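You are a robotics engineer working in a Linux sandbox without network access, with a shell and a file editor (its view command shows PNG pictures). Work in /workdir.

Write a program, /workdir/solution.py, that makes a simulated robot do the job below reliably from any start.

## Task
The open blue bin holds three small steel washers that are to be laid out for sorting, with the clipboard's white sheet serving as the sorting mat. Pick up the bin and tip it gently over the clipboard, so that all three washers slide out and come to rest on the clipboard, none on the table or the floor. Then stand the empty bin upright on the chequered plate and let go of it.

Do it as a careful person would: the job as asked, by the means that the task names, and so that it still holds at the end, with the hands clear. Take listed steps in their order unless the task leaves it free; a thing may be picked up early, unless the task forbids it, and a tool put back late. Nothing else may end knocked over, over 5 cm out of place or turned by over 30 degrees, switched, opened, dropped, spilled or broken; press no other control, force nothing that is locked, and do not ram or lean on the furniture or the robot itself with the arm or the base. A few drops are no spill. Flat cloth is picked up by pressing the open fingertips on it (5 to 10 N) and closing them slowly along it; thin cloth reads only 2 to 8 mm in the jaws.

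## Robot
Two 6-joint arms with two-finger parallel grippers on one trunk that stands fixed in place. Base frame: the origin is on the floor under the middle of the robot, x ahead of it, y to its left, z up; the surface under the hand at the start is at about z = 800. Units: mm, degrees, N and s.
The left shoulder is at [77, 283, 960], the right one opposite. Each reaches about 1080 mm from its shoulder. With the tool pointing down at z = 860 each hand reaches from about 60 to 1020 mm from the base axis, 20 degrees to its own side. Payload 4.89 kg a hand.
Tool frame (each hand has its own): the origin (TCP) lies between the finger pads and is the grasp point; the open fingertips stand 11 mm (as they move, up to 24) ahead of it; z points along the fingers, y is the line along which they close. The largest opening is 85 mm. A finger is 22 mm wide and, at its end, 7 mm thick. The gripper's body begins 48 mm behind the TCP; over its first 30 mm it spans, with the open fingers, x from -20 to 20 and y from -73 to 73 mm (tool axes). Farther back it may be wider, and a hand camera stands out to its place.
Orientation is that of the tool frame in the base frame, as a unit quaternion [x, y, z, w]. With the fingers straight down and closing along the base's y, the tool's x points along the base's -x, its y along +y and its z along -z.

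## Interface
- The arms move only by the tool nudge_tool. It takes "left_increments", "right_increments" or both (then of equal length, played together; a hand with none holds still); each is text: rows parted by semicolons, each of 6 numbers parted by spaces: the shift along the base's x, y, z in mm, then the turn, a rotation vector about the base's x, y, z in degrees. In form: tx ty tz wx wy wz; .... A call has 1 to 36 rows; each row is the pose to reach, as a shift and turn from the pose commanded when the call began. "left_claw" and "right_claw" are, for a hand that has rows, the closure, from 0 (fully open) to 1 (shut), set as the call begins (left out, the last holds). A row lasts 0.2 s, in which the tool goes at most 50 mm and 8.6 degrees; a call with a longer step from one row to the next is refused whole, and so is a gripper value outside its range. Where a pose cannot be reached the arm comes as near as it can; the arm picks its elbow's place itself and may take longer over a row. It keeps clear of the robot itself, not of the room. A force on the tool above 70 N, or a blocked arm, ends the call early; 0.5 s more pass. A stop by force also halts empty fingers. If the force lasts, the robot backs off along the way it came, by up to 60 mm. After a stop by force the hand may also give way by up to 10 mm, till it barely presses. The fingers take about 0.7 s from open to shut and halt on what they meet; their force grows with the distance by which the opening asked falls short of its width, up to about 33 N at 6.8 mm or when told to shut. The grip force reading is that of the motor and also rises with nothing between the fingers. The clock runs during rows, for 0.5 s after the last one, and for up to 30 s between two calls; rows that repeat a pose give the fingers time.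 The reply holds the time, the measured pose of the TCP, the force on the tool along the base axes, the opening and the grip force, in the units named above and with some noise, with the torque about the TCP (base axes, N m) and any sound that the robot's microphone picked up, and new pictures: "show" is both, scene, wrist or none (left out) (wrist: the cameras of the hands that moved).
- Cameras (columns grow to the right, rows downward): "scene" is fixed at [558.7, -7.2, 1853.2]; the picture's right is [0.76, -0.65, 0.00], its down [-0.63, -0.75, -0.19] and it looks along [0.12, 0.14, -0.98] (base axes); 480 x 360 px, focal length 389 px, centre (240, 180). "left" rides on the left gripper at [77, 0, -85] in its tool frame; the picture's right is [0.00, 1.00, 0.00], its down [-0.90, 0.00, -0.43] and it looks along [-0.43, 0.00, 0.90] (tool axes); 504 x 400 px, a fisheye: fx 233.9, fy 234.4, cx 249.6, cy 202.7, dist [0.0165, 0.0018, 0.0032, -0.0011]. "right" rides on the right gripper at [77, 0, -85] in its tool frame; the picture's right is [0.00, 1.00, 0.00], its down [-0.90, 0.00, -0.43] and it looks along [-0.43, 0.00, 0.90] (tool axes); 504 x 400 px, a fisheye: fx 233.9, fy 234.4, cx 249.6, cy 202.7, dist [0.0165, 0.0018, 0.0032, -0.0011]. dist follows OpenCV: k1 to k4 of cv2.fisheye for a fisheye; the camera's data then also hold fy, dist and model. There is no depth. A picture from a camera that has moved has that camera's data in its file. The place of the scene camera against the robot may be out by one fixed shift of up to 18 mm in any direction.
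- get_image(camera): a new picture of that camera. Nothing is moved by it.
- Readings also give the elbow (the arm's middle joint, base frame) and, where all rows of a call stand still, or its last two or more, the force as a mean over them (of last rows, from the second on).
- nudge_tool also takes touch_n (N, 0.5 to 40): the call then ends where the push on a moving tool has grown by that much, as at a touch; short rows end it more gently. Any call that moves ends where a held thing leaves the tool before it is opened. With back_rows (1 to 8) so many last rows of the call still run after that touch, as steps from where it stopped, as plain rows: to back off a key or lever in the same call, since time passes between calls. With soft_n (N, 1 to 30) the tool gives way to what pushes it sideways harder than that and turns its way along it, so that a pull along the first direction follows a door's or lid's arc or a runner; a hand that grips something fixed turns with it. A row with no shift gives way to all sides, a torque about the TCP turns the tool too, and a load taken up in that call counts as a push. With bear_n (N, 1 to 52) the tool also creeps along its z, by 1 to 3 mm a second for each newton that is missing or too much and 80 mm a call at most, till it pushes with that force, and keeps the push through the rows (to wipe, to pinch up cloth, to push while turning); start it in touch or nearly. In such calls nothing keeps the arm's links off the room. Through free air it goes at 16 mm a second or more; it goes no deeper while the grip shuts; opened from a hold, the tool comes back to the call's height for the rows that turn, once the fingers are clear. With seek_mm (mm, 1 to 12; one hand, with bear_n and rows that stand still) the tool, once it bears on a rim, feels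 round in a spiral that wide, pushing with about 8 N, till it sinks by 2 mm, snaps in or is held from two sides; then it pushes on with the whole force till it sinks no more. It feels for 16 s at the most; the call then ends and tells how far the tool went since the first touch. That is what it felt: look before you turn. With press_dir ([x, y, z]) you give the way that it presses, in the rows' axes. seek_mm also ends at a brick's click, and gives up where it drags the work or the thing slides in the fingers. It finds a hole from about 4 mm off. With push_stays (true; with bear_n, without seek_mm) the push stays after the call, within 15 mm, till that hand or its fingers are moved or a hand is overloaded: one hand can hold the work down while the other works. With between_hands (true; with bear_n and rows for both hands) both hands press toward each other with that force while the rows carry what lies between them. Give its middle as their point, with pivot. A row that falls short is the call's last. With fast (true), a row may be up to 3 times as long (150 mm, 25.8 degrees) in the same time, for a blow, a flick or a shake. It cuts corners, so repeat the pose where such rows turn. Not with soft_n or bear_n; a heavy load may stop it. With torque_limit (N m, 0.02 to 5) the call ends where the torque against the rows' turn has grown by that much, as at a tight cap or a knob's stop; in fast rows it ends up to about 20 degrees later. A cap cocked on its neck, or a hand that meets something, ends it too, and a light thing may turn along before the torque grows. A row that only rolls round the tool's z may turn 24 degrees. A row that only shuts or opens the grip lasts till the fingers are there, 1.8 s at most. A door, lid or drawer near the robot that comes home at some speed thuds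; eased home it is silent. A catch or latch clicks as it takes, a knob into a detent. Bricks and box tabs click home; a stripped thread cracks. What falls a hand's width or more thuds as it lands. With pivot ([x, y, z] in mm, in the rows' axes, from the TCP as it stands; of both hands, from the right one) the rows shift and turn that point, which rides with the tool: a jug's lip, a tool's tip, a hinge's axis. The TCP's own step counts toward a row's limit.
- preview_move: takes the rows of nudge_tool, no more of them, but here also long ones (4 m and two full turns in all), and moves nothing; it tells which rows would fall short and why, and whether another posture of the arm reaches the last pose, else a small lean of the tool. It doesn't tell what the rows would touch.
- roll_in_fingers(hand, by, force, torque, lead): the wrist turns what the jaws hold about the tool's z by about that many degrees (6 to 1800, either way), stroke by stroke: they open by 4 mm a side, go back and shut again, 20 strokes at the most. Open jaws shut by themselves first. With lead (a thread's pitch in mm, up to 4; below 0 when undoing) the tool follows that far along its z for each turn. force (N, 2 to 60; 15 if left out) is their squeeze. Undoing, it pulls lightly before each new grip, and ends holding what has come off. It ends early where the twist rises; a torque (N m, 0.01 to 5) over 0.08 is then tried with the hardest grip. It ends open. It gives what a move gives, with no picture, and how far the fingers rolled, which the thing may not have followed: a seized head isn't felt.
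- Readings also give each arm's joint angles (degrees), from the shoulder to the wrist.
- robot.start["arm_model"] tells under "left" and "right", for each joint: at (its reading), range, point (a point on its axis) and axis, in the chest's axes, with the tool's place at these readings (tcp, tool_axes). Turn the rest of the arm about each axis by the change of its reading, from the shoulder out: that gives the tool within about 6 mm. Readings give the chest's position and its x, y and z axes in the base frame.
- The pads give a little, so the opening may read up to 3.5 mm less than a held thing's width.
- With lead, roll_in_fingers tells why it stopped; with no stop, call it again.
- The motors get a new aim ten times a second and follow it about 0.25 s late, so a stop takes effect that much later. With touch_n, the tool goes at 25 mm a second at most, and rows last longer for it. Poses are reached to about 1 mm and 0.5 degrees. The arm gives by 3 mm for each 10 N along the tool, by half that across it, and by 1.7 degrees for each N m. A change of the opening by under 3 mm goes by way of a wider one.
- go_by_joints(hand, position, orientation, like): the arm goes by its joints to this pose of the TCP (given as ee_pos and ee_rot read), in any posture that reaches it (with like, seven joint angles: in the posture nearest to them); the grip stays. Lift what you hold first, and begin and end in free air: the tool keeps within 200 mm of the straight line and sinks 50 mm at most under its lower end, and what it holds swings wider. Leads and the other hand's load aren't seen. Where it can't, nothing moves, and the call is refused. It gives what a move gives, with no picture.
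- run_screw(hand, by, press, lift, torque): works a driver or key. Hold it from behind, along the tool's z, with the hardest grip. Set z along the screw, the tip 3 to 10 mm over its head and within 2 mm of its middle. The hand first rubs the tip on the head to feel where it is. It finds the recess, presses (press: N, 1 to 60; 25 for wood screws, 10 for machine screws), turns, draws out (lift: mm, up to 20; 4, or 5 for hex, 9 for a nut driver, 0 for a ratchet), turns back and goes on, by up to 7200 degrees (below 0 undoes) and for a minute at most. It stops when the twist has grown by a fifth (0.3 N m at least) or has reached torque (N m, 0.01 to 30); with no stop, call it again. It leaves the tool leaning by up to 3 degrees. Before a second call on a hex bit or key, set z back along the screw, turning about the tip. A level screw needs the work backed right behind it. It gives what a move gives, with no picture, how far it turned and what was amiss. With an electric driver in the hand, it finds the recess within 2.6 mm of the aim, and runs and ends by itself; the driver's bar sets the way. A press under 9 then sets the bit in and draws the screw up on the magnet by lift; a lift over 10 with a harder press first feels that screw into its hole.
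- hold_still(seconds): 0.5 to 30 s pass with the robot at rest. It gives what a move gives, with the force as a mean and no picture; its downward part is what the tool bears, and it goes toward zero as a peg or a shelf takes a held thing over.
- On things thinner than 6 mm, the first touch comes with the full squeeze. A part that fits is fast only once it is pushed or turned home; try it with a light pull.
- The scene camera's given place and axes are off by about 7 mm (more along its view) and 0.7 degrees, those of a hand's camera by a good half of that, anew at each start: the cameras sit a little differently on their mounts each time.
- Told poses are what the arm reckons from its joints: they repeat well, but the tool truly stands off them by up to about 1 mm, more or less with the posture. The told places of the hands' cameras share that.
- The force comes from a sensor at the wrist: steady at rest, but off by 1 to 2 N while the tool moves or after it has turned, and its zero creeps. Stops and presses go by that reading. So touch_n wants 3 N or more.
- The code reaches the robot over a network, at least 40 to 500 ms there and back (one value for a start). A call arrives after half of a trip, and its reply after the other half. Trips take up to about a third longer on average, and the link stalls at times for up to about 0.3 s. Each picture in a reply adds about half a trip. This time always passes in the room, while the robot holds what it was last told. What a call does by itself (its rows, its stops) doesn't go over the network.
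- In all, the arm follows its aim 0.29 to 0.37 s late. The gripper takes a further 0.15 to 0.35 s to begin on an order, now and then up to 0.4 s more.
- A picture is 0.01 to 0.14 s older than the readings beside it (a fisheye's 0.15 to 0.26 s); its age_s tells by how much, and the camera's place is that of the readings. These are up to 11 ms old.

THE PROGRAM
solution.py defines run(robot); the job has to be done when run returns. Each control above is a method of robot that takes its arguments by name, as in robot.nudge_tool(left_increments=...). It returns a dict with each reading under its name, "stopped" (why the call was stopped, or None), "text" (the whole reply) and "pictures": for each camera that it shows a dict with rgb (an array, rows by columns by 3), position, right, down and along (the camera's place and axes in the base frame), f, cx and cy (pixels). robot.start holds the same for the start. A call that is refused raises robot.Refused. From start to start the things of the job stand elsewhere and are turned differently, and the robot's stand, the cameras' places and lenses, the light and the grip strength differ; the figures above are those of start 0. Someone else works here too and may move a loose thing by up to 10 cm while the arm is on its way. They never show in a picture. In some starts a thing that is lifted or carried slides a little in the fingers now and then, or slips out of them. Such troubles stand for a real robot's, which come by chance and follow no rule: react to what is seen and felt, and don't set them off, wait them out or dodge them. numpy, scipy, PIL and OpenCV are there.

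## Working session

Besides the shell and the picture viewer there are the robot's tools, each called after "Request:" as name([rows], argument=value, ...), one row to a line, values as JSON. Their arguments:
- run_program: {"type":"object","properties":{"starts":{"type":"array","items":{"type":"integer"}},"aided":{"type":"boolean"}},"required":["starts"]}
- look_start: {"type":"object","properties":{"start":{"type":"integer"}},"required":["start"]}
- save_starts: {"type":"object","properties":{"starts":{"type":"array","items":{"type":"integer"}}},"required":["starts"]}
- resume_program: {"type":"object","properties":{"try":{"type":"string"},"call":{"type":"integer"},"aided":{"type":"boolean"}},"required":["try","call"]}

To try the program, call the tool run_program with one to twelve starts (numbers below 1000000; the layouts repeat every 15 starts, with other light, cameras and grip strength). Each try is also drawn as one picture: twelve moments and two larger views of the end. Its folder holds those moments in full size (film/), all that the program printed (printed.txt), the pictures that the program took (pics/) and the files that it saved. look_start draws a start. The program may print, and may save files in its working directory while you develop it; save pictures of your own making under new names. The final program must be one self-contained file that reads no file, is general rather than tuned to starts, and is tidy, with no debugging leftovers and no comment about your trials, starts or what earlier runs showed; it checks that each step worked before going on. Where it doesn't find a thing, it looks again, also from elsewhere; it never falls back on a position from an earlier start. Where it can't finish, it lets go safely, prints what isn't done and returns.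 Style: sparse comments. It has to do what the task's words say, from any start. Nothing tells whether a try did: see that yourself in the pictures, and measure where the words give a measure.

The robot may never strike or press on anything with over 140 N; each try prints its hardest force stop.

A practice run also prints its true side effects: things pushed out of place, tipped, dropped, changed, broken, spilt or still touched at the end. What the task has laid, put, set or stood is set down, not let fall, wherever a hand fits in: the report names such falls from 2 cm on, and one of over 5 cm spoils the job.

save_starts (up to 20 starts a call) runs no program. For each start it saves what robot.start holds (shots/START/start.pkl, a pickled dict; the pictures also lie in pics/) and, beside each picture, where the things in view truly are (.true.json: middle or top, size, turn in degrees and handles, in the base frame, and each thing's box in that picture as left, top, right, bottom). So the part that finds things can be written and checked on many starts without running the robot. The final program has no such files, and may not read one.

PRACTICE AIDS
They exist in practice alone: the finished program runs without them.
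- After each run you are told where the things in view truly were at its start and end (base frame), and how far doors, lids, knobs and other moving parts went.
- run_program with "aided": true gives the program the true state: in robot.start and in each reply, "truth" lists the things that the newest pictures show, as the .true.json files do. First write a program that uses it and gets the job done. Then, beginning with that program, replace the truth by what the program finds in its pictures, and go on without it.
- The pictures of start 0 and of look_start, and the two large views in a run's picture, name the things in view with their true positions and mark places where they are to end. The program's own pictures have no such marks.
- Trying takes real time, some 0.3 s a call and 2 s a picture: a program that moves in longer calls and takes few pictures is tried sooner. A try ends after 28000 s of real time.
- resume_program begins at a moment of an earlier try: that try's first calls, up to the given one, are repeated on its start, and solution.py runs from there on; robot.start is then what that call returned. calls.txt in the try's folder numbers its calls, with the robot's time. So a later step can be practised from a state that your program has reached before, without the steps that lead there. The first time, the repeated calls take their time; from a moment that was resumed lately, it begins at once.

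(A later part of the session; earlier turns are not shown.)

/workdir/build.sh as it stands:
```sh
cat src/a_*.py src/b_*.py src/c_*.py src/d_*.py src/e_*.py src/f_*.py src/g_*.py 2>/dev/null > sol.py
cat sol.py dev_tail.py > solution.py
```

```bash
cd /workdir && sh build.sh && cat cam.py viz.py mont.py t_flat.py t_bin.py && ls runs | tail -20
```

```text
from lib import *
import glob
def loadpic(f):
    d=json.load(open(f[:-4]+'.json'));d['rgb']=cv2.imread(f)[:,:,::-1].copy();return d
class Cam:
    def __init__(s,p):
        s.rgb=p['rgb'];s.pos=np.array(p['position'],float)
        s.R=Ro.from_matrix(np.array([p['right'],p['down'],p['along']],float).T).as_matrix()
        s.f=np.array([p['f'],p.get('fy',p['f'])]);s.c=np.array([p['cx'],p['cy']])
        s.k=np.array(p['dist']) if p.get('model')=='fisheye' else None
    def proj(s,X):
        v=(np.asarray(X,float)-s.pos)@s.R
        if s.k is None: return v[...,:2]/np.maximum(v[...,2:],1e-6)*s.f+s.c
        r=np.hypot(v[...,0],v[...,1])+1e-9;t=np.arctan2(r,v[...,2]);t2=t*t
        td=t*(1+t2*(s.k[0]+t2*(s.k[1]+t2*(s.k[2]+t2*s.k[3]))))
        return v[...,:2]*(td/r)[...,None]*s.f+s.c
    def ray(s,uv):
        m=(np.asarray(uv,float)-s.c)/s.f
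        if s.k is None: v=np.concatenate([m,np.ones_like(m[...,:1])],-1)
        else:
            td=np.linalg.norm(m,axis=-1)+1e-9;t=td.copy()
            for _ in range(5):
                t2=t*t;t=td/(1+t2*(s.k[0]+t2*(s.k[1]+t2*(s.k[2]+t2*s.k[3]))))
            v=np.concatenate([m*(np.sin(t)/td)[...,None],np.cos(t)[...,None]],-1)
        return (v/np.linalg.norm(v,axis=-1,keepdims=True))@s.R.T
    def onz(s,uv,z):
        d=s.ray(uv);return s.pos+d*((z-s.pos[2])/d[...,2])[...,None]
def tri(obs):
    A=np.zeros((3,3));b=np.zeros(3)
    for c,uv in obs:
        d=c.ray(uv);M=np.eye(3)-np.outer(d,d);A+=M;b+=M@c.pos
    return np.linalg.solve(A,b)
def truth(st):
    o={}
    for c in ['scene','left','right']:
        for t in json.load(open(f'shots/{st}/pics/000_{c}.true.json'))['things']:
            for n,k in [('parts bin','bin'),('clipboard','clip'),('chequered','plate'),('yellow','post'),('clamp knob','knob')]:
                if n in t['name']: o[k]=t
    return o
def start(st): return pickle.load(open(f'shots/{st}/start.pkl','rb'))
from sol import *
from cam import loadpic,start,truth
from mont import mont
def overlay(v,P,k=2,O=None):
    im=cv2.resize(v.rgb[:,:,::-1].astype('uint8'),None,fx=k,fy=k,interpolation=cv2.INTER_CUBIC)
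    h,w=im.shape[:2]
    uv=(np.dstack(np.meshgrid(np.arange(w),np.arange(h)))+.5)/k-.5
    m=(outside_bin(P,v.position,v.rays(uv).reshape(-1,3))<0).reshape(h,w)
    im[m&grow(~m,1)]=(0,255,0)
    if O is not None:
        for p in v.project(v.position+O.border*100): cv2.circle(im,tuple(int(x) for x in (p+.5)*k),1,(0,0,255),-1)
    return im
import sys,cv2,numpy as np,os
def mont(fs,out,cols=3,k=1):
    ims=[]
    for f in fs:
        im=cv2.imread(f) if isinstance(f,str) else f
        if k!=1: im=cv2.resize(im,None,fx=k,fy=k,interpolation=cv2.INTER_CUBIC if k>1 else cv2.INTER_AREA)
        if isinstance(f,str): cv2.putText(im,os.path.basename(f)[:-4],(3,15),0,.5,(0,255,255),1)
        ims.append(im)
    H=max(i.shape[0] for i in ims);W=max(i.shape[1] for i in ims)
    rows=-(-len(ims)//cols)
    M=np.zeros((rows*H,cols*W,3),'uint8')
    for n,i in enumerate(ims): M[n//cols*H:n//cols*H+i.shape[0],n%cols*W:n%cols*W+i.shape[1]]=i
    cv2.imwrite(out,M)
if __name__=='__main__':
    d=sys.argv[1]
    mont([f'{d}/pics/{n}.png' for n in sys.argv[4:]],'v/m.png',int(sys.argv[2]),float(sys.argv[3]))
from sol import *
from cam import start,truth
import time,sys
for st in range(int(sys.argv[1]),int(sys.argv[2])):
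    s=start(st);t=truth(st);V=[View(s['pictures'][c]) for c in ['scene','left','right']]
    o=f'{st:3d}'
    for kind,k in [(Sheet,'clip'),(Plate,'plate')]:
        t0=time.time()
        sc,P,v=find_flat(kind,V,(750,0),650)
        e=P[:2,3]-t[k]['centre'][:2]
        o+=' | %s %.2f [%s] err %4.0f %4.0f yaw %3.0f %.1fs'%(k,sc,' '.join('%5.2f'%x for x in v),*e,wrap(yaw_of(P)-t[k]['yaw'],kind.period),time.time()-t0)
    print(o)
from sol import *
from cam import start,truth
import time,sys
for st in range(int(sys.argv[1]),int(sys.argv[2])):
    s=start(st);t=truth(st)['bin'];V=[View(s['pictures'][c]) for c in ['scene','left','right']]
    t0=time.time()
    P,q=find_bin(V);t1=time.time()-t0
    O=[Outline(v,P[:3,3]+[0,0,60]) for v in V]
    q2=fit_bin(O,P@flat(0,0,0,180),ON_TABLE)[1]
    print(st,'q %.2f flip %.2f'%(q,q2),(P[:2,3]-t['centre'][:2]).round(1),'%.1f'%wrap(yaw_of(P)-t['yaw']+90),'%.1fs'%t1,[len(o.border) for o in O],['%.2f'%fit_bin([o],P,ON_TABLE)[1] for o in O])
002_start12
003_start0
004_start11
004_start12
008_start0
008_start12
009_start0
009_start12
```

Request:
run_program(starts=[1,2,3,4,5,6], aided=true)

```text
start 1: the program ran to its end; ended at 90 s after 59 calls; force stops 0; side effects: none; picture: runs/010_start1/film.png
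truly, at the start (base frame, mm): parts bin middle [730.0, -271.0, 862.0], turned 90.0 degrees; clipboard middle [581.0, 13.0, 809.0], turned 0.0 degrees; washer middle [745.0, -291.0, 805.0], turned -90.0 degrees; washer middle [730.0, -251.0, 805.0], turned -90.0 degrees; washer middle [710.0, -281.0, 805.0], turned -90.0 degrees; chequered calibration plate middle [914.0, 101.0, 810.0], turned -26.0 degrees; upper clamp knob middle [589.0, -645.0, 1109.0], turned to 0.0 degrees (shut 0.0, open 180.0)
truly, at the end (base frame, mm): parts bin middle [873.0, 136.0, 882.0], turned 155.0 degrees; clipboard middle [581.0, 13.0, 809.0], turned 0.0 degrees; washer middle [602.0, 50.0, 806.0], turned -12.0 degrees; washer middle [553.0, 70.0, 806.0], turned -16.0 degrees; washer middle [588.0, 82.0, 806.0], turned 46.0 degrees; chequered calibration plate middle [914.0, 101.0, 810.0], turned -26.0 degrees; camera swivel middle [530.0, -681.0, 1404.0], turned to -0.0 degrees (shut -75.0, open 30.0); depth camera middle [549.0, -670.0, 1475.0], turned to 20.0 degrees (shut 0.0, open 35.0); upper clamp knob middle [589.0, -645.0, 1109.0], turned to 0.0 degrees (shut 0.0, open 180.0)
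truly, parts that move: upper clamp knob turns from 0 (shut) to 180 (open) degrees: 0 at the start, 0 to 0 on the way, 0 at the end; camera swivel turns from -75 (shut) to 30 (open) degrees: -0 at the start, -0 to -0 on the way, -0 at the end; depth camera turns from 0 (shut) to 35 (open) degrees: 20 at the start, 20 to 20 on the way, 20 at the end
0 845.5 yaw 60.3 tilt 0.3 roll -0.2> <-16 71 110.4 yaw 179.8 tilt 135.0 roll 1.7> 3.30 (0.50 0.20 -3.20)
 63.7 #36 track plate 1.27 1.83 <918 104 820.0 yaw 154.0 tilt 0.0 roll 0.0>
 63.7 #36 place 3.57 <918 104 820.0 yaw 64.0 tilt 0.0 roll 0.0>
           TRUE parts bin [916.0, 100.0, 901.0] 154.0 1
 68.5 #40 hold 0.90 <917 105 846.0 yaw 64.4 tilt 0.4 roll 0.2> <-14 71 110.0 yaw 179.7 tilt 135.1 roll 1.5> 3.30 (-0.30 -0.70 -3.80)
 68.5 #40 track plate 0.24 0.42 <770 268 820.0 yaw 38.0 tilt 0.0 roll 0.0>
 68.5 #40 place 0.22 <770 268 820.0 yaw 38.0 tilt 0.0 roll 0.0>
           TRUE parts bin [767.0, 263.0, 901.0] 128.0 0
           TRUE parts bin [768.0, 263.0, 901.0] 128.0 0
 72.2 #44 hold 0.91 <771 268 845.7 yaw 38.0 tilt 0.2 roll 0.1> <-16 72 109.6 yaw 179.9 tilt 134.7 roll 1.7> 3.30 (2.20 -1.10 -3.50)
 72.2 #44 track plate 0.07 0.85 <874 140 820.0 yaw 65.0 tilt 0.0 roll 0.0>
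 72.2 #44 place 0.24 <874 140 820.0 yaw 65.0 tilt 0.0 roll 0.0>
           TRUE parts bin [873.0, 134.0, 902.0] 155.0 0
 75.5 #48 hold 0.89 <873 139 846.7 yaw 64.7 tilt 0.0 roll -0.0> <-14 72 109.7 yaw 179.7 tilt 135.2 roll 1.9> 3.30 (1.10 0.00 -3.40)
 75.5 #48 track plate 0.14 0.44 <710 304 820.0 yaw 57.0 tilt 0.0 roll 0.0>
           TRUE parts bin [874.0, 136.0, 885.0] 155.0 1
           TRUE parts bin [873.0, 136.0, 883.0] 155.0 0
 79.4 #50 stopped stopped in row 4 (left hand): the force on the tool changed by as much as was asked; the commanded pose now lies on the row's line, as far along as the tool got time: 79.4
left_ee_pos: [802.4, 157.9, 936.6]
left_ee_rot: [0.777, 0.501, 0.331, -0.192]
left_contact_force: [0.4, 0.0, -2.3]
left_ft_torque: [0.09, 0.1, 0.06]
left_finger_gap: 2.7
left_grip_force: 17.8
left_joint angles: [22.1, 46.9, 0.0, 65.7, 117.5, 134.7, -94.3]
left_elbow: [345.0, 297.1, 1250.0]
right_ee_pos: [433.7, -318.0, 1302.4]
right_ee_rot: [0.043, 0.965, -0.011, 0.257]
right_contact_force: [-1.2, 1.4, 0.0]
right_ft_torque: [-0.2, -0.12, -0.07]
right_finger_gap: 85.2
right_grip_force: 0.0
right_joint angles: [-5.0, -29.9, 0.0, 99.8, 99.7, 90.0, 0.1]
right_elbow: [-150.0, -395.0, 1327.9]
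left joints allow a turn about the tool's z of: [80.0, -270.0]
chest position: [0.0, 0.1, 959.9]
chest axes: [[1.0, 0.0, -0.0001], [0.0, 1.0, 0.0], [0.0001, 0.0, 1.0]]
stopped in row 4 (left hand): the force on the tool changed by as much as was asked; the commanded pose now lies on the row's line, as far along as the tool got
           TRUE parts bin [873.0, 136.0, 882.0] 155.0 0

start 2: the program ran to its end; ended at 83 s after 57 calls; force stops 0; side effects: none; picture: runs/010_start2/film.png
truly, at the start (base frame, mm): parts bin middle [780.0, -39.0, 862.0], turned 90.0 degrees; clipboard middle [626.0, 208.0, 809.0], turned -3.0 degrees; washer middle [795.0, -59.0, 805.0], turned -90.0 degrees; washer middle [780.0, -19.0, 805.0], turned -90.0 degrees; washer middle [760.0, -49.0, 805.0], turned -90.0 degrees; chequered calibration plate middle [1116.0, 286.0, 810.0], turned 80.0 degrees
truly, at the end (base frame, mm): parts bin middle [1112.0, 281.0, 882.0], turned 125.0 degrees; clipboard middle [626.0, 208.0, 809.0], turned -3.0 degrees; washer middle [643.0, 164.0, 806.0], turned -3.0 degrees; washer middle [597.0, 176.0, 806.0], turned 1.0 degrees; washer middle [620.0, 171.0, 806.0], turned 30.0 degrees; chequered calibration plate middle [1116.0, 286.0, 810.0], turned 80.0 degrees; camera swivel middle [580.0, -681.0, 1404.0], turned to -0.0 degrees (shut -75.0, open 30.0); depth camera middle [599.0, -670.0, 1475.0], turned to 20.0 degrees (shut 0.0, open 35.0); upper clamp knob middle [639.0, -646.0, 1109.0], turned to 0.0 degrees (shut 0.0, open 180.0)
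truly, parts that move: camera swivel turns from -75 (shut) to 30 (open) degrees: -0 at the start, -0 to -0 on the way, -0 at the end; depth camera turns from 0 (shut) to 35 (open) degrees: 20 at the start, 20 to 20 on the way, 20 at the end; upper clamp knob turns from 0 (shut) to 180 (open) degrees: 0 at the start, 0 to 0 on the way, 0 at the end
place 4.29 <1130 288 820.0 yaw 35.0 tilt 0.0 roll 0.0>
           TRUE parts bin [1128.0, 290.0, 904.0] 126.0 1
           TRUE yellow cy [1120.0, 601.0, 896.0] -90.0 0
           TRUE parts bin [1128.0, 290.0, 903.0] 126.0 1
           TRUE parts bin [1127.0, 289.0, 903.0] 126.0 1
           TRUE parts bin [1127.0, 290.0, 904.0] 126.0 1
 60.5 #38 hold 0.89 <1131 289 846.3 yaw 35.2 tilt 1.0 roll -0.6> <-20 74 111.0 yaw -179.9 tilt 134.6 roll 0.9> 3.30 (0.60 1.50 1.00)
 60.5 #38 track plate 0.14 0.41 <1014 412 820.0 yaw 50.0 tilt 0.0 roll 0.0>
 60.5 #38 place 1.82 <1014 412 820.0 yaw 50.0 tilt 0.0 roll 0.0>
           TRUE parts bin [1011.0, 412.0, 904.0] 140.0 1
 63.7 #42 hold 0.92 <1013 411 846.6 yaw 49.8 tilt 0.2 roll 0.0> <-19 75 110.3 yaw -180.0 tilt 134.9 roll 1.2> 3.30 (1.20 1.00 0.00)
 63.7 #42 track plate 0.10 1.31 <1114 280 820.0 yaw 80.0 tilt 0.0 roll 0.0>
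 63.7 #42 place 4.33 <1114 280 820.0 yaw 35.0 tilt 0.0 roll 0.0>
           TRUE parts bin [1112.0, 281.0, 902.0] 125.0 1
 66.9 #46 hold 0.89 <1115 280 844.7 yaw 35.1 tilt 0.1 roll -0.1> <-20 74 111.3 yaw -180.0 tilt 135.0 roll 0.8> 3.30 (0.60 1.80 0.80)
 66.9 #46 track plate 0.17 0.38 <1114 280 820.0 yaw 80.0 tilt 0.0 roll 0.0>
           TRUE parts bin [1112.0, 281.0, 888.0] 125.0 1
           TRUE parts bin [1112.0, 280.0, 883.0] 125.0 0
 70.7 #48 stopped stopped in row 5 (left hand): the force on the tool changed by as much as was asked; the commanded pose now lies on the row's line, as far along as the tool got time: 70.7
left_ee_pos: [1054.8, 329.5, 935.3]
left_ee_rot: [0.879, 0.283, 0.369, -0.104]
left_contact_force: [0.1, -0.6, -1.9]
left_ft_torque: [0.02, -0.01, 0.0]
left_finger_gap: 3.0
left_grip_force: 32.5
left_joint angles: [3.4, 69.2, 0.0, 30.6, 138.4, 115.2, -149.8]
left_elbow: [456.1, 389.0, 1110.8]
right_ee_pos: [433.4, -318.0, 1302.4]
right_ee_rot: [0.044, 0.965, -0.01, 0.259]
right_contact_force: [-0.9, 1.7, -1.4]
right_ft_torque: [-0.18, -0.18, -0.11]
right_finger_gap: 85.1
right_grip_force: 0.1
right_joint angles: [-5.0, -30.1, 0.0, 100.1, 100.0, 90.0, 0.3]
right_elbow: [-151.8, -394.1, 1327.9]
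left joints allow a turn about the tool's z of: [20.0, -320.0]
chest position: [0.0, 0.0, 960.0]
chest axes: [[1.0, 0.0, -0.0001], [0.0, 1.0, 0.0], [0.0001, 0.0, 1.0]]
stopped in row 5 (left hand): the force on the tool changed by as much as was asked; the commanded pose now lies on the row's line, as far along as the tool got
           TRUE parts bin [1112.0, 281.0, 882.0] 125.0 0

start 3: the program ran to its end; ended at 81 s after 49 calls; force stops 0; side effects: none; picture: runs/010_start3/film.png
truly, at the start (base frame, mm): parts bin middle [680.0, -375.0, 862.0], turned 90.0 degrees; clipboard middle [570.0, -35.0, 809.0], turned 6.0 degrees; washer middle [695.0, -395.0, 805.0], turned -90.0 degrees; washer middle [680.0, -355.0, 805.0], turned -90.0 degrees; washer middle [660.0, -385.0, 805.0], turned -90.0 degrees; chequered calibration plate middle [856.0, 47.0, 810.0], turned -19.0 degrees
truly, at the end (base frame, mm): parts bin middle [857.0, 47.0, 882.0], turned 101.0 degrees; clipboard middle [570.0, -35.0, 809.0], turned 6.0 degrees; washer middle [600.0, -67.0, 806.0], turned -60.0 degrees; washer middle [552.0, -48.0, 806.0], turned -30.0 degrees; washer middle [576.0, -58.0, 806.0], turned 6.0 degrees; chequered calibration plate middle [856.0, 47.0, 810.0], turned -19.0 degrees
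0.9> 3.20 (-0.30 -1.10 -2.90)
           TRUE parts bin [530.0, -98.0, 986.0] 135.0 46
           TRUE parts bin [530.0, -97.0, 986.0] 135.0 46
 53.4 #30 hold 0.77 <494 -129 943.9 yaw 45.4 tilt 46.9 roll -0.1> <-17 70 121.7 yaw 179.7 tilt 138.4 roll 1.0> 2.80 (0.60 1.20 -3.60)
 53.4 #30 track sheet 0.83 0.83 <566 -40 805.0 yaw 5.0 tilt 0.0 roll 0.0>
           TRUE parts bin [553.0, -74.0, 906.0] 136.0 5
           TRUE parts bin [552.0, -74.0, 906.0] 136.0 4
           TRUE parts bin [553.0, -74.0, 906.0] 136.0 5
 57.6 #34 hold 0.77 <551 -71 844.5 yaw 45.9 tilt 4.0 roll -0.2> <-16 69 123.9 yaw 179.8 tilt 142.4 roll 0.8> 3.20 (0.50 3.40 -4.40)
 57.6 #34 track plate 2.28 2.28 <854 48 820.0 yaw 161.0 tilt 0.0 roll 0.0>
 57.6 #34 place 3.31 <854 48 820.0 yaw 11.0 tilt 0.0 roll 0.0>
           TRUE parts bin [857.0, 46.0, 896.0] 102.0 2
           TRUE yellow cy [1020.0, 265.0, 896.0] -90.0 0
           TRUE parts bin [858.0, 47.0, 896.0] 102.0 2
           TRUE parts bin [858.0, 47.0, 897.0] 102.0 2
 62.6 #38 hold 0.89 <854 48 834.7 yaw 11.6 tilt 0.9 roll 0.9> <-16 71 134.2 yaw 179.2 tilt 141.9 roll 1.5> 3.20 (0.60 2.30 -4.00)
 62.6 #38 track plate 0.13 0.36 <854 48 820.0 yaw 161.0 tilt 0.0 roll 0.0>
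           TRUE parts bin [857.0, 47.0, 893.0] 101.0 1
           TRUE parts bin [856.0, 46.0, 883.0] 101.0 0
 67.1 #40 stopped stopped in row 5 (left hand): the force on the tool changed by as much as was asked; the commanded pose now lies on the row's line, as far along as the tool got time: 67.1
left_ee_pos: [824.1, 115.1, 953.9]
left_ee_rot: [0.942, 0.091, 0.322, -0.014]
left_contact_force: [-0.4, 0.1, -1.7]
left_ft_torque: [-0.03, 0.04, -0.02]
left_finger_gap: 2.8
left_grip_force: 30.3
left_joint angles: [16.7, 39.0, 0.0, 82.1, 156.1, 104.8, -157.0]
left_elbow: [313.9, 336.0, 1289.8]
right_ee_pos: [434.0, -318.3, 1302.4]
right_ee_rot: [0.043, 0.965, -0.013, 0.258]
right_contact_force: [-0.3, -0.6, 0.2]
right_ft_torque: [0.03, -0.01, 0.01]
right_finger_gap: 85.2
right_grip_force: 0.0
right_joint angles: [-4.8, -29.9, 0.0, 99.9, 99.9, 90.3, 0.2]
right_elbow: [-151.0, -394.9, 1327.9]
left joints allow a turn about the tool's z of: [10.0, -330.0]
chest position: [0.1, 0.1, 960.0]
chest axes: [[1.0, 0.0, -0.0001], [0.0, 1.0, 0.0], [0.0001, 0.0, 1.0]]
stopped in row 5 (left hand): the force on the tool changed by as much as was asked; the commanded pose now lies on the row's line, as far along as the tool got
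           TRUE parts bin [857.0, 47.0, 882.0] 101.0 0

start 4: the program ran to its end; ended at 90 s after 58 calls; force stops 0; side effects: none; picture: runs/010_start4/film.png
truly, at the start (base frame, mm): parts bin middle [828.0, -140.0, 862.0], turned 90.0 degrees; clipboard middle [629.0, 187.0, 809.0], turned -126.0 degrees; washer middle [843.0, -160.0, 805.0], turned -90.0 degrees; washer middle [828.0, -120.0, 805.0], turned -90.0 degrees; washer middle [808.0, -150.0, 805.0], turned -90.0 degrees; chequered calibration plate middle [1093.0, 244.0, 810.0], turned 142.0 degrees
truly, at the end (base frame, mm): parts bin middle [1020.0, 193.0, 882.0], turned 52.0 degrees; clipboard middle [629.0, 187.0, 809.0], turned -126.0 degrees; washer middle [635.0, 210.0, 806.0], turned 33.0 degrees; washer middle [592.0, 188.0, 806.0], turned 12.0 degrees; washer middle [614.0, 199.0, 806.0], turned 76.0 degrees; chequered calibration plate middle [1093.0, 244.0, 810.0], turned 141.0 degrees; camera swivel middle [530.0, -731.0, 1404.0], turned to -0.0 degrees (shut -75.0, open 30.0)
truly, parts that move: camera swivel turns from -75 (shut) to 30 (open) degrees: -0 at the start, -0 to -0 on the way, -0 at the end
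 tilt 0.0 roll 0.0>
           TRUE parts bin [1016.0, 234.0, 906.0] 28.0 0
           TRUE parts bin [1081.0, 237.0, 905.0] 53.0 0
           TRUE parts bin [1081.0, 237.0, 906.0] 53.0 0
 67.4 #39 hold 0.72 <1083 234 844.1 yaw -39.9 tilt 1.0 roll -1.0> <-12 -75 120.9 yaw -177.3 tilt 140.0 roll -3.0> 3.10 (7.50 4.00 -2.50)
 67.4 #39 track plate 0.14 0.44 <926 68 820.0 yaw 0.0 tilt 0.0 roll 0.0>
 67.4 #39 place 3.56 <926 68 820.0 yaw -45.0 tilt 0.0 roll 0.0>
           TRUE parts bin [924.0, 71.0, 908.0] 48.0 1
           TRUE parts bin [924.0, 70.0, 908.0] 48.0 1
           TRUE parts bin [924.0, 71.0, 908.0] 48.0 1
 71.1 #43 hold 0.73 <926 70 846.8 yaw -44.6 tilt 1.0 roll 0.9> <-12 -75 121.8 yaw -177.4 tilt 140.0 roll -2.3> 3.10 (7.70 3.80 -3.20)
 71.1 #43 track plate 0.08 0.49 <1022 192 820.0 yaw 140.0 tilt 0.0 roll 0.0>
 71.1 #43 place 0.04 <1022 192 820.0 yaw -40.0 tilt 0.0 roll 0.0>
           TRUE parts bin [1020.0, 194.0, 907.0] 52.0 1
 74.0 #47 hold 0.72 <1023 192 845.3 yaw -39.8 tilt 0.1 roll 0.1> <-12 -75 122.4 yaw -177.5 tilt 140.0 roll -2.3> 3.10 (7.60 3.30 -3.40)
 74.0 #47 track plate 0.11 0.44 <898 24 820.0 yaw 143.0 tilt 0.0 roll 0.0>
           TRUE parts bin [1019.0, 193.0, 893.0] 52.0 1
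           TRUE parts bin [1020.0, 193.0, 883.0] 52.0 1
           TRUE chequered [1093.0, 244.0, 810.0] 141.0 0
 77.9 #49 stopped stopped in row 5 (left hand): the force on the tool changed by as much as was asked; the commanded pose now lies on the row's line, as far along as the tool got time: 77.9
left_ee_pos: [964.4, 141.9, 942.5]
left_ee_rot: [0.886, -0.31, 0.333, 0.093]
left_contact_force: [-0.1, -0.8, -1.9]
left_ft_torque: [-0.19, -0.14, 0.09]
left_finger_gap: 2.9
left_grip_force: 24.8
left_joint angles: [4.0, 53.5, 0.0, 58.1, 147.8, 70.6, 151.8]
left_elbow: [400.0, 389.0, 1212.9]
right_ee_pos: [433.8, -317.9, 1302.5]
right_ee_rot: [0.04, 0.965, -0.009, 0.26]
right_contact_force: [0.0, -1.8, 1.8]
right_ft_torque: [0.27, 0.12, 0.1]
right_finger_gap: 85.2
right_grip_force: 0.0
right_joint angles: [-5.2, -30.1, 0.0, 100.1, 100.0, 89.7, -0.3]
right_elbow: [-151.1, -394.0, 1327.8]
left joints allow a turn about the tool's z of: [320.0, -20.0]
chest position: [-0.1, 0.1, 959.8]
chest axes: [[1.0, 0.0, 0.0], [0.0, 1.0, 0.0], [0.0, 0.0, 1.0]]
stopped in row 5 (left hand): the force on the tool changed by as much as was asked; the commanded pose now lies on the row's line, as far along as the tool got
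           TRUE parts bin [1020.0, 193.0, 882.0] 52.0 0

start 5: the program ran to its end; ended at 84 s after 49 calls; force stops 0; side effects: none; picture: runs/010_start5/film.png
truly, at the start (base frame, mm): parts bin middle [680.0, -261.0, 862.0], turned 90.0 degrees; clipboard middle [623.0, 70.0, 809.0], turned 140.0 degrees; washer middle [695.0, -281.0, 805.0], turned -90.0 degrees; washer middle [680.0, -241.0, 805.0], turned -90.0 degrees; washer middle [660.0, -271.0, 805.0], turned -90.0 degrees; chequered calibration plate middle [937.0, 171.0, 810.0], turned 103.0 degrees
truly, at the end (base frame, mm): parts bin middle [934.0, 172.0, 882.0], turned 103.0 degrees; clipboard middle [623.0, 70.0, 809.0], turned 140.0 degrees; washer middle [640.0, 76.0, 806.0], turned -23.0 degrees; washer middle [592.0, 102.0, 806.0], turned -51.0 degrees; washer middle [618.0, 88.0, 806.0], turned -73.0 degrees; chequered calibration plate middle [937.0, 171.0, 810.0], turned 103.0 degrees; camera swivel middle [480.0, -681.0, 1404.0], turned to -0.0 degrees (shut -75.0, open 30.0); upper clamp knob middle [539.0, -646.0, 1109.0], turned to 0.0 degrees (shut 0.0, open 180.0); depth camera middle [499.0, -670.0, 1475.0], turned to 20.0 degrees (shut 0.0, open 35.0)
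truly, parts that move: upper clamp knob turns from 0 (shut) to 180 (open) degrees: 0 at the start, 0 to 0 on the way, 0 at the end; camera swivel turns from -75 (shut) to 30 (open) degrees: -0 at the start, -0 to -0 on the way, -0 at the end; depth camera turns from 0 (shut) to 35 (open) degrees: 20 at the start, 20 to 20 on the way, 20 at the end
TRUE yellow cy [1020.0, 379.0, 896.0] -90.0 0
           TRUE parts bin [636.0, 104.0, 945.0] 151.0 116
 48.3 #26 hold 0.71 <608 58 974.3 yaw 60.3 tilt 115.6 roll -0.2> <-13 -74 136.0 yaw 180.0 tilt 136.1 roll -0.5> 3.10 (0.70 0.60 -4.00)
           TRUE parts bin [601.0, 38.0, 984.0] 152.0 50
 54.3 #30 hold 0.65 <577 -3 945.1 yaw 61.5 tilt 50.0 roll -0.8> <-15 -75 135.5 yaw 180.0 tilt 136.3 roll -1.5> 3.10 (-1.00 -0.40 -3.50)
 54.3 #30 track sheet 0.96 1.00 <622 76 805.0 yaw 140.0 tilt 0.0 roll 0.0>
           TRUE parts bin [619.0, 60.0, 907.0] 151.0 1
           TRUE parts bin [619.0, 61.0, 906.0] 151.0 1
 58.9 #34 hold 0.78 <618 59 844.9 yaw 61.1 tilt 0.8 roll -0.6> <-16 -74 136.2 yaw 179.9 tilt 136.1 roll -1.9> 3.10 (-3.60 0.00 -3.30)
 58.9 #34 track plate 1.81 1.81 <930 172 820.0 yaw 104.0 tilt 0.0 roll 0.0>
 58.9 #34 place 4.39 <930 172 820.0 yaw 14.0 tilt 0.0 roll 0.0>
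           TRUE parts bin [932.0, 172.0, 904.0] 103.0 1
           TRUE parts bin [933.0, 172.0, 904.0] 103.0 1
 64.3 #38 hold 0.75 <931 172 841.4 yaw 13.7 tilt 1.1 roll -1.0> <-14 -76 138.8 yaw -179.8 tilt 136.4 roll -2.9> 3.10 (-3.40 0.10 -3.60)
 64.3 #38 track plate 0.31 0.43 <930 172 820.0 yaw 104.0 tilt 0.0 roll 0.0>
           TRUE parts bin [932.0, 171.0, 892.0] 104.0 0
           TRUE parts bin [934.0, 171.0, 883.0] 103.0 0
 69.4 #40 stopped stopped in row 5 (left hand): the force on the tool changed by as much as was asked; the commanded pose now lies on the row's line, as far along as the tool got time: 69.4
left_ee_pos: [935.3, 95.0, 958.0]
left_ee_rot: [0.921, 0.103, 0.369, -0.067]
left_contact_force: [-0.4, -0.8, -2.5]
left_ft_torque: [-0.09, -0.1, 0.07]
left_finger_gap: 3.1
left_grip_force: 37.6
left_joint angles: [18.0, 55.0, 0.0, 55.0, 148.4, 113.3, -157.5]
left_elbow: [389.0, 305.9, 1204.1]
right_ee_pos: [433.7, -318.3, 1302.5]
right_ee_rot: [0.044, 0.965, -0.011, 0.259]
right_contact_force: [0.6, 0.1, 0.1]
right_ft_torque: [0.02, 0.06, -0.04]
right_finger_gap: 85.3
right_grip_force: 0.1
right_joint angles: [-5.0, -30.0, 0.0, 100.1, 100.1, 90.0, 0.1]
right_elbow: [-151.0, -394.1, 1327.9]
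left joints allow a turn about the tool's z of: [10.0, -330.0]
chest position: [0.1, -0.1, 959.8]
chest axes: [[1.0, 0.0, -0.0001], [0.0, 1.0, 0.0], [0.0001, 0.0, 1.0]]
stopped in row 5 (left hand): the force on the tool changed by as much as was asked; the commanded pose now lies on the row's line, as far along as the tool got
           TRUE parts bin [934.0, 172.0, 882.0] 103.0 0

start 6: the program ran to its end; ended at 98 s after 49 calls; force stops 0; side effects: none; picture: runs/010_start6/film.png
truly, at the start (base frame, mm): parts bin middle [730.0, -170.0, 862.0], turned 90.0 degrees; clipboard middle [630.0, 143.0, 809.0], turned 54.0 degrees; washer middle [745.0, -190.0, 805.0], turned -90.0 degrees; washer middle [730.0, -150.0, 805.0], turned -90.0 degrees; washer middle [710.0, -180.0, 805.0], turned -90.0 degrees; chequered calibration plate middle [988.0, 108.0, 810.0], turned 20.0 degrees
truly, at the end (base frame, mm): parts bin middle [989.0, 105.0, 882.0], turned 109.0 degrees; clipboard middle [630.0, 143.0, 809.0], turned 54.0 degrees; washer middle [661.0, 118.0, 806.0], turned -30.0 degrees; washer middle [615.0, 129.0, 806.0], turned -14.0 degrees; washer middle [638.0, 126.0, 806.0], turned 32.0 degrees; chequered calibration plate middle [988.0, 108.0, 810.0], turned 20.0 degrees; camera swivel middle [530.0, -731.0, 1404.0], turned to -0.0 degrees (shut -75.0, open 30.0)
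truly, parts that move: camera swivel turns from -75 (shut) to 30 (open) degrees: -0 at the start, -0 to -0 on the way, -0 at the end
heet 1.35 1.35 <634 136 805.0 yaw 55.0 tilt 0.0 roll 0.0>
 26.2 #12 pour 1.54 (76.64 [-0.0, 0.0, -0.0])
           TRUE parts bin [632.0, 100.0, 906.0] 165.0 2
           TRUE parts bin [632.0, 101.0, 907.0] 165.0 1
           TRUE parts bin [633.0, 101.0, 907.0] 165.0 1
 34.5 #16 hold 0.58 <638 97 843.5 yaw 76.1 tilt 0.7 roll -0.5> <-13 78 115.1 yaw 178.7 tilt 135.6 roll 0.1> 3.20 (3.10 1.60 -4.70)
 34.5 #16 track sheet 0.61 0.61 <634 136 805.0 yaw 55.0 tilt 0.0 roll 0.0>
           TRUE parts bin [630.0, 84.0, 965.0] 165.0 39
 40.5 #20 hold 0.74 <623 42 918.1 yaw 76.3 tilt 38.9 roll 1.8> <-10 79 112.8 yaw 177.8 tilt 136.0 roll 1.9> 2.80 (4.20 1.10 -3.30)
 40.5 #20 track sheet 1.17 1.17 <638 136 805.0 yaw 54.0 tilt 0.0 roll 0.0>
           TRUE parts bin [633.0, 74.0, 960.0] 167.0 77
 46.3 #24 hold 0.63 <625 12 946.7 yaw 78.0 tilt 76.6 roll -0.1> <-12 78 115.5 yaw 177.7 tilt 135.6 roll 0.8> 3.20 (5.70 0.70 -1.90)
 46.3 #24 track sheet 1.09 1.09 <638 136 805.0 yaw 54.0 tilt 0.0 roll 0.0>
           TRUE parts bin [650.0, 145.0, 944.0] 167.0 116
           TRUE parts bin [649.0, 145.0, 944.0] 167.0 116
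 54.9 #26 hold 0.64 <640 90 973.6 yaw 75.9 tilt 115.8 roll -0.2> <-11 78 113.1 yaw 177.5 tilt 135.9 roll 1.6> 3.20 (2.10 0.30 -3.20)
           TRUE parts bin [632.0, 72.0, 986.0] 165.0 51
           TRUE parts bin [632.0, 73.0, 986.0] 165.0 51
           TRUE parts bin [632.0, 73.0, 985.0] 165.0 50
 61.5 #30 hold 0.66 <625 22 947.1 yaw 76.5 tilt 50.1 roll 0.1> <-10 79 113.5 yaw 177.5 tilt 136.2 roll 1.8> 2.80 (-0.10 1.10 -4.10)
 61.5 #30 track sheet 1.28 1.28 <638 136 805.0 yaw 54.0 tilt 0.0 roll 0.0>
           TRUE parts bin [639.0, 101.0, 909.0] 164.0 1
           TRUE parts bin [639.0, 102.0, 909.0] 164.0 1
 67.5 #34 hold 0.81 <644 97 846.1 yaw 75.5 tilt 1.2 roll -1.1> <-13 77 114.8 yaw 178.6 tilt 135.7 roll 0.5> 3.20 (-3.40 1.50 -5.70)
 67.5 #34 track plate 1.87 1.87 <990 100 820.0 yaw 20.0 tilt 0.0 roll 0.0>
 67.5 #34 place 0.42 <990 100 820.0 yaw 20.0 tilt 0.0 roll 0.0>
           TRUE parts bin [990.0, 107.0, 898.0] 109.0 2
           TRUE yellow cy [1070.0, 470.0, 896.0] -90.0 0
 74.3 #38 hold 0.87 <992 101 834.6 yaw 19.7 tilt 0.4 roll -0.3> <-14 78 126.6 yaw 179.1 tilt 135.4 roll -0.1> 3.20 (-5.20 0.50 -4.60)
 74.3 #38 track plate 0.07 0.31 <990 100 820.0 yaw 20.0 tilt 0.0 roll 0.0>
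           TRUE parts bin [989.0, 105.0, 894.0] 109.0 2
           TRUE parts bin [989.0, 105.0, 883.0] 109.0 1
           TRUE parts bin [989.0, 105.0, 882.0] 109.0 0
```

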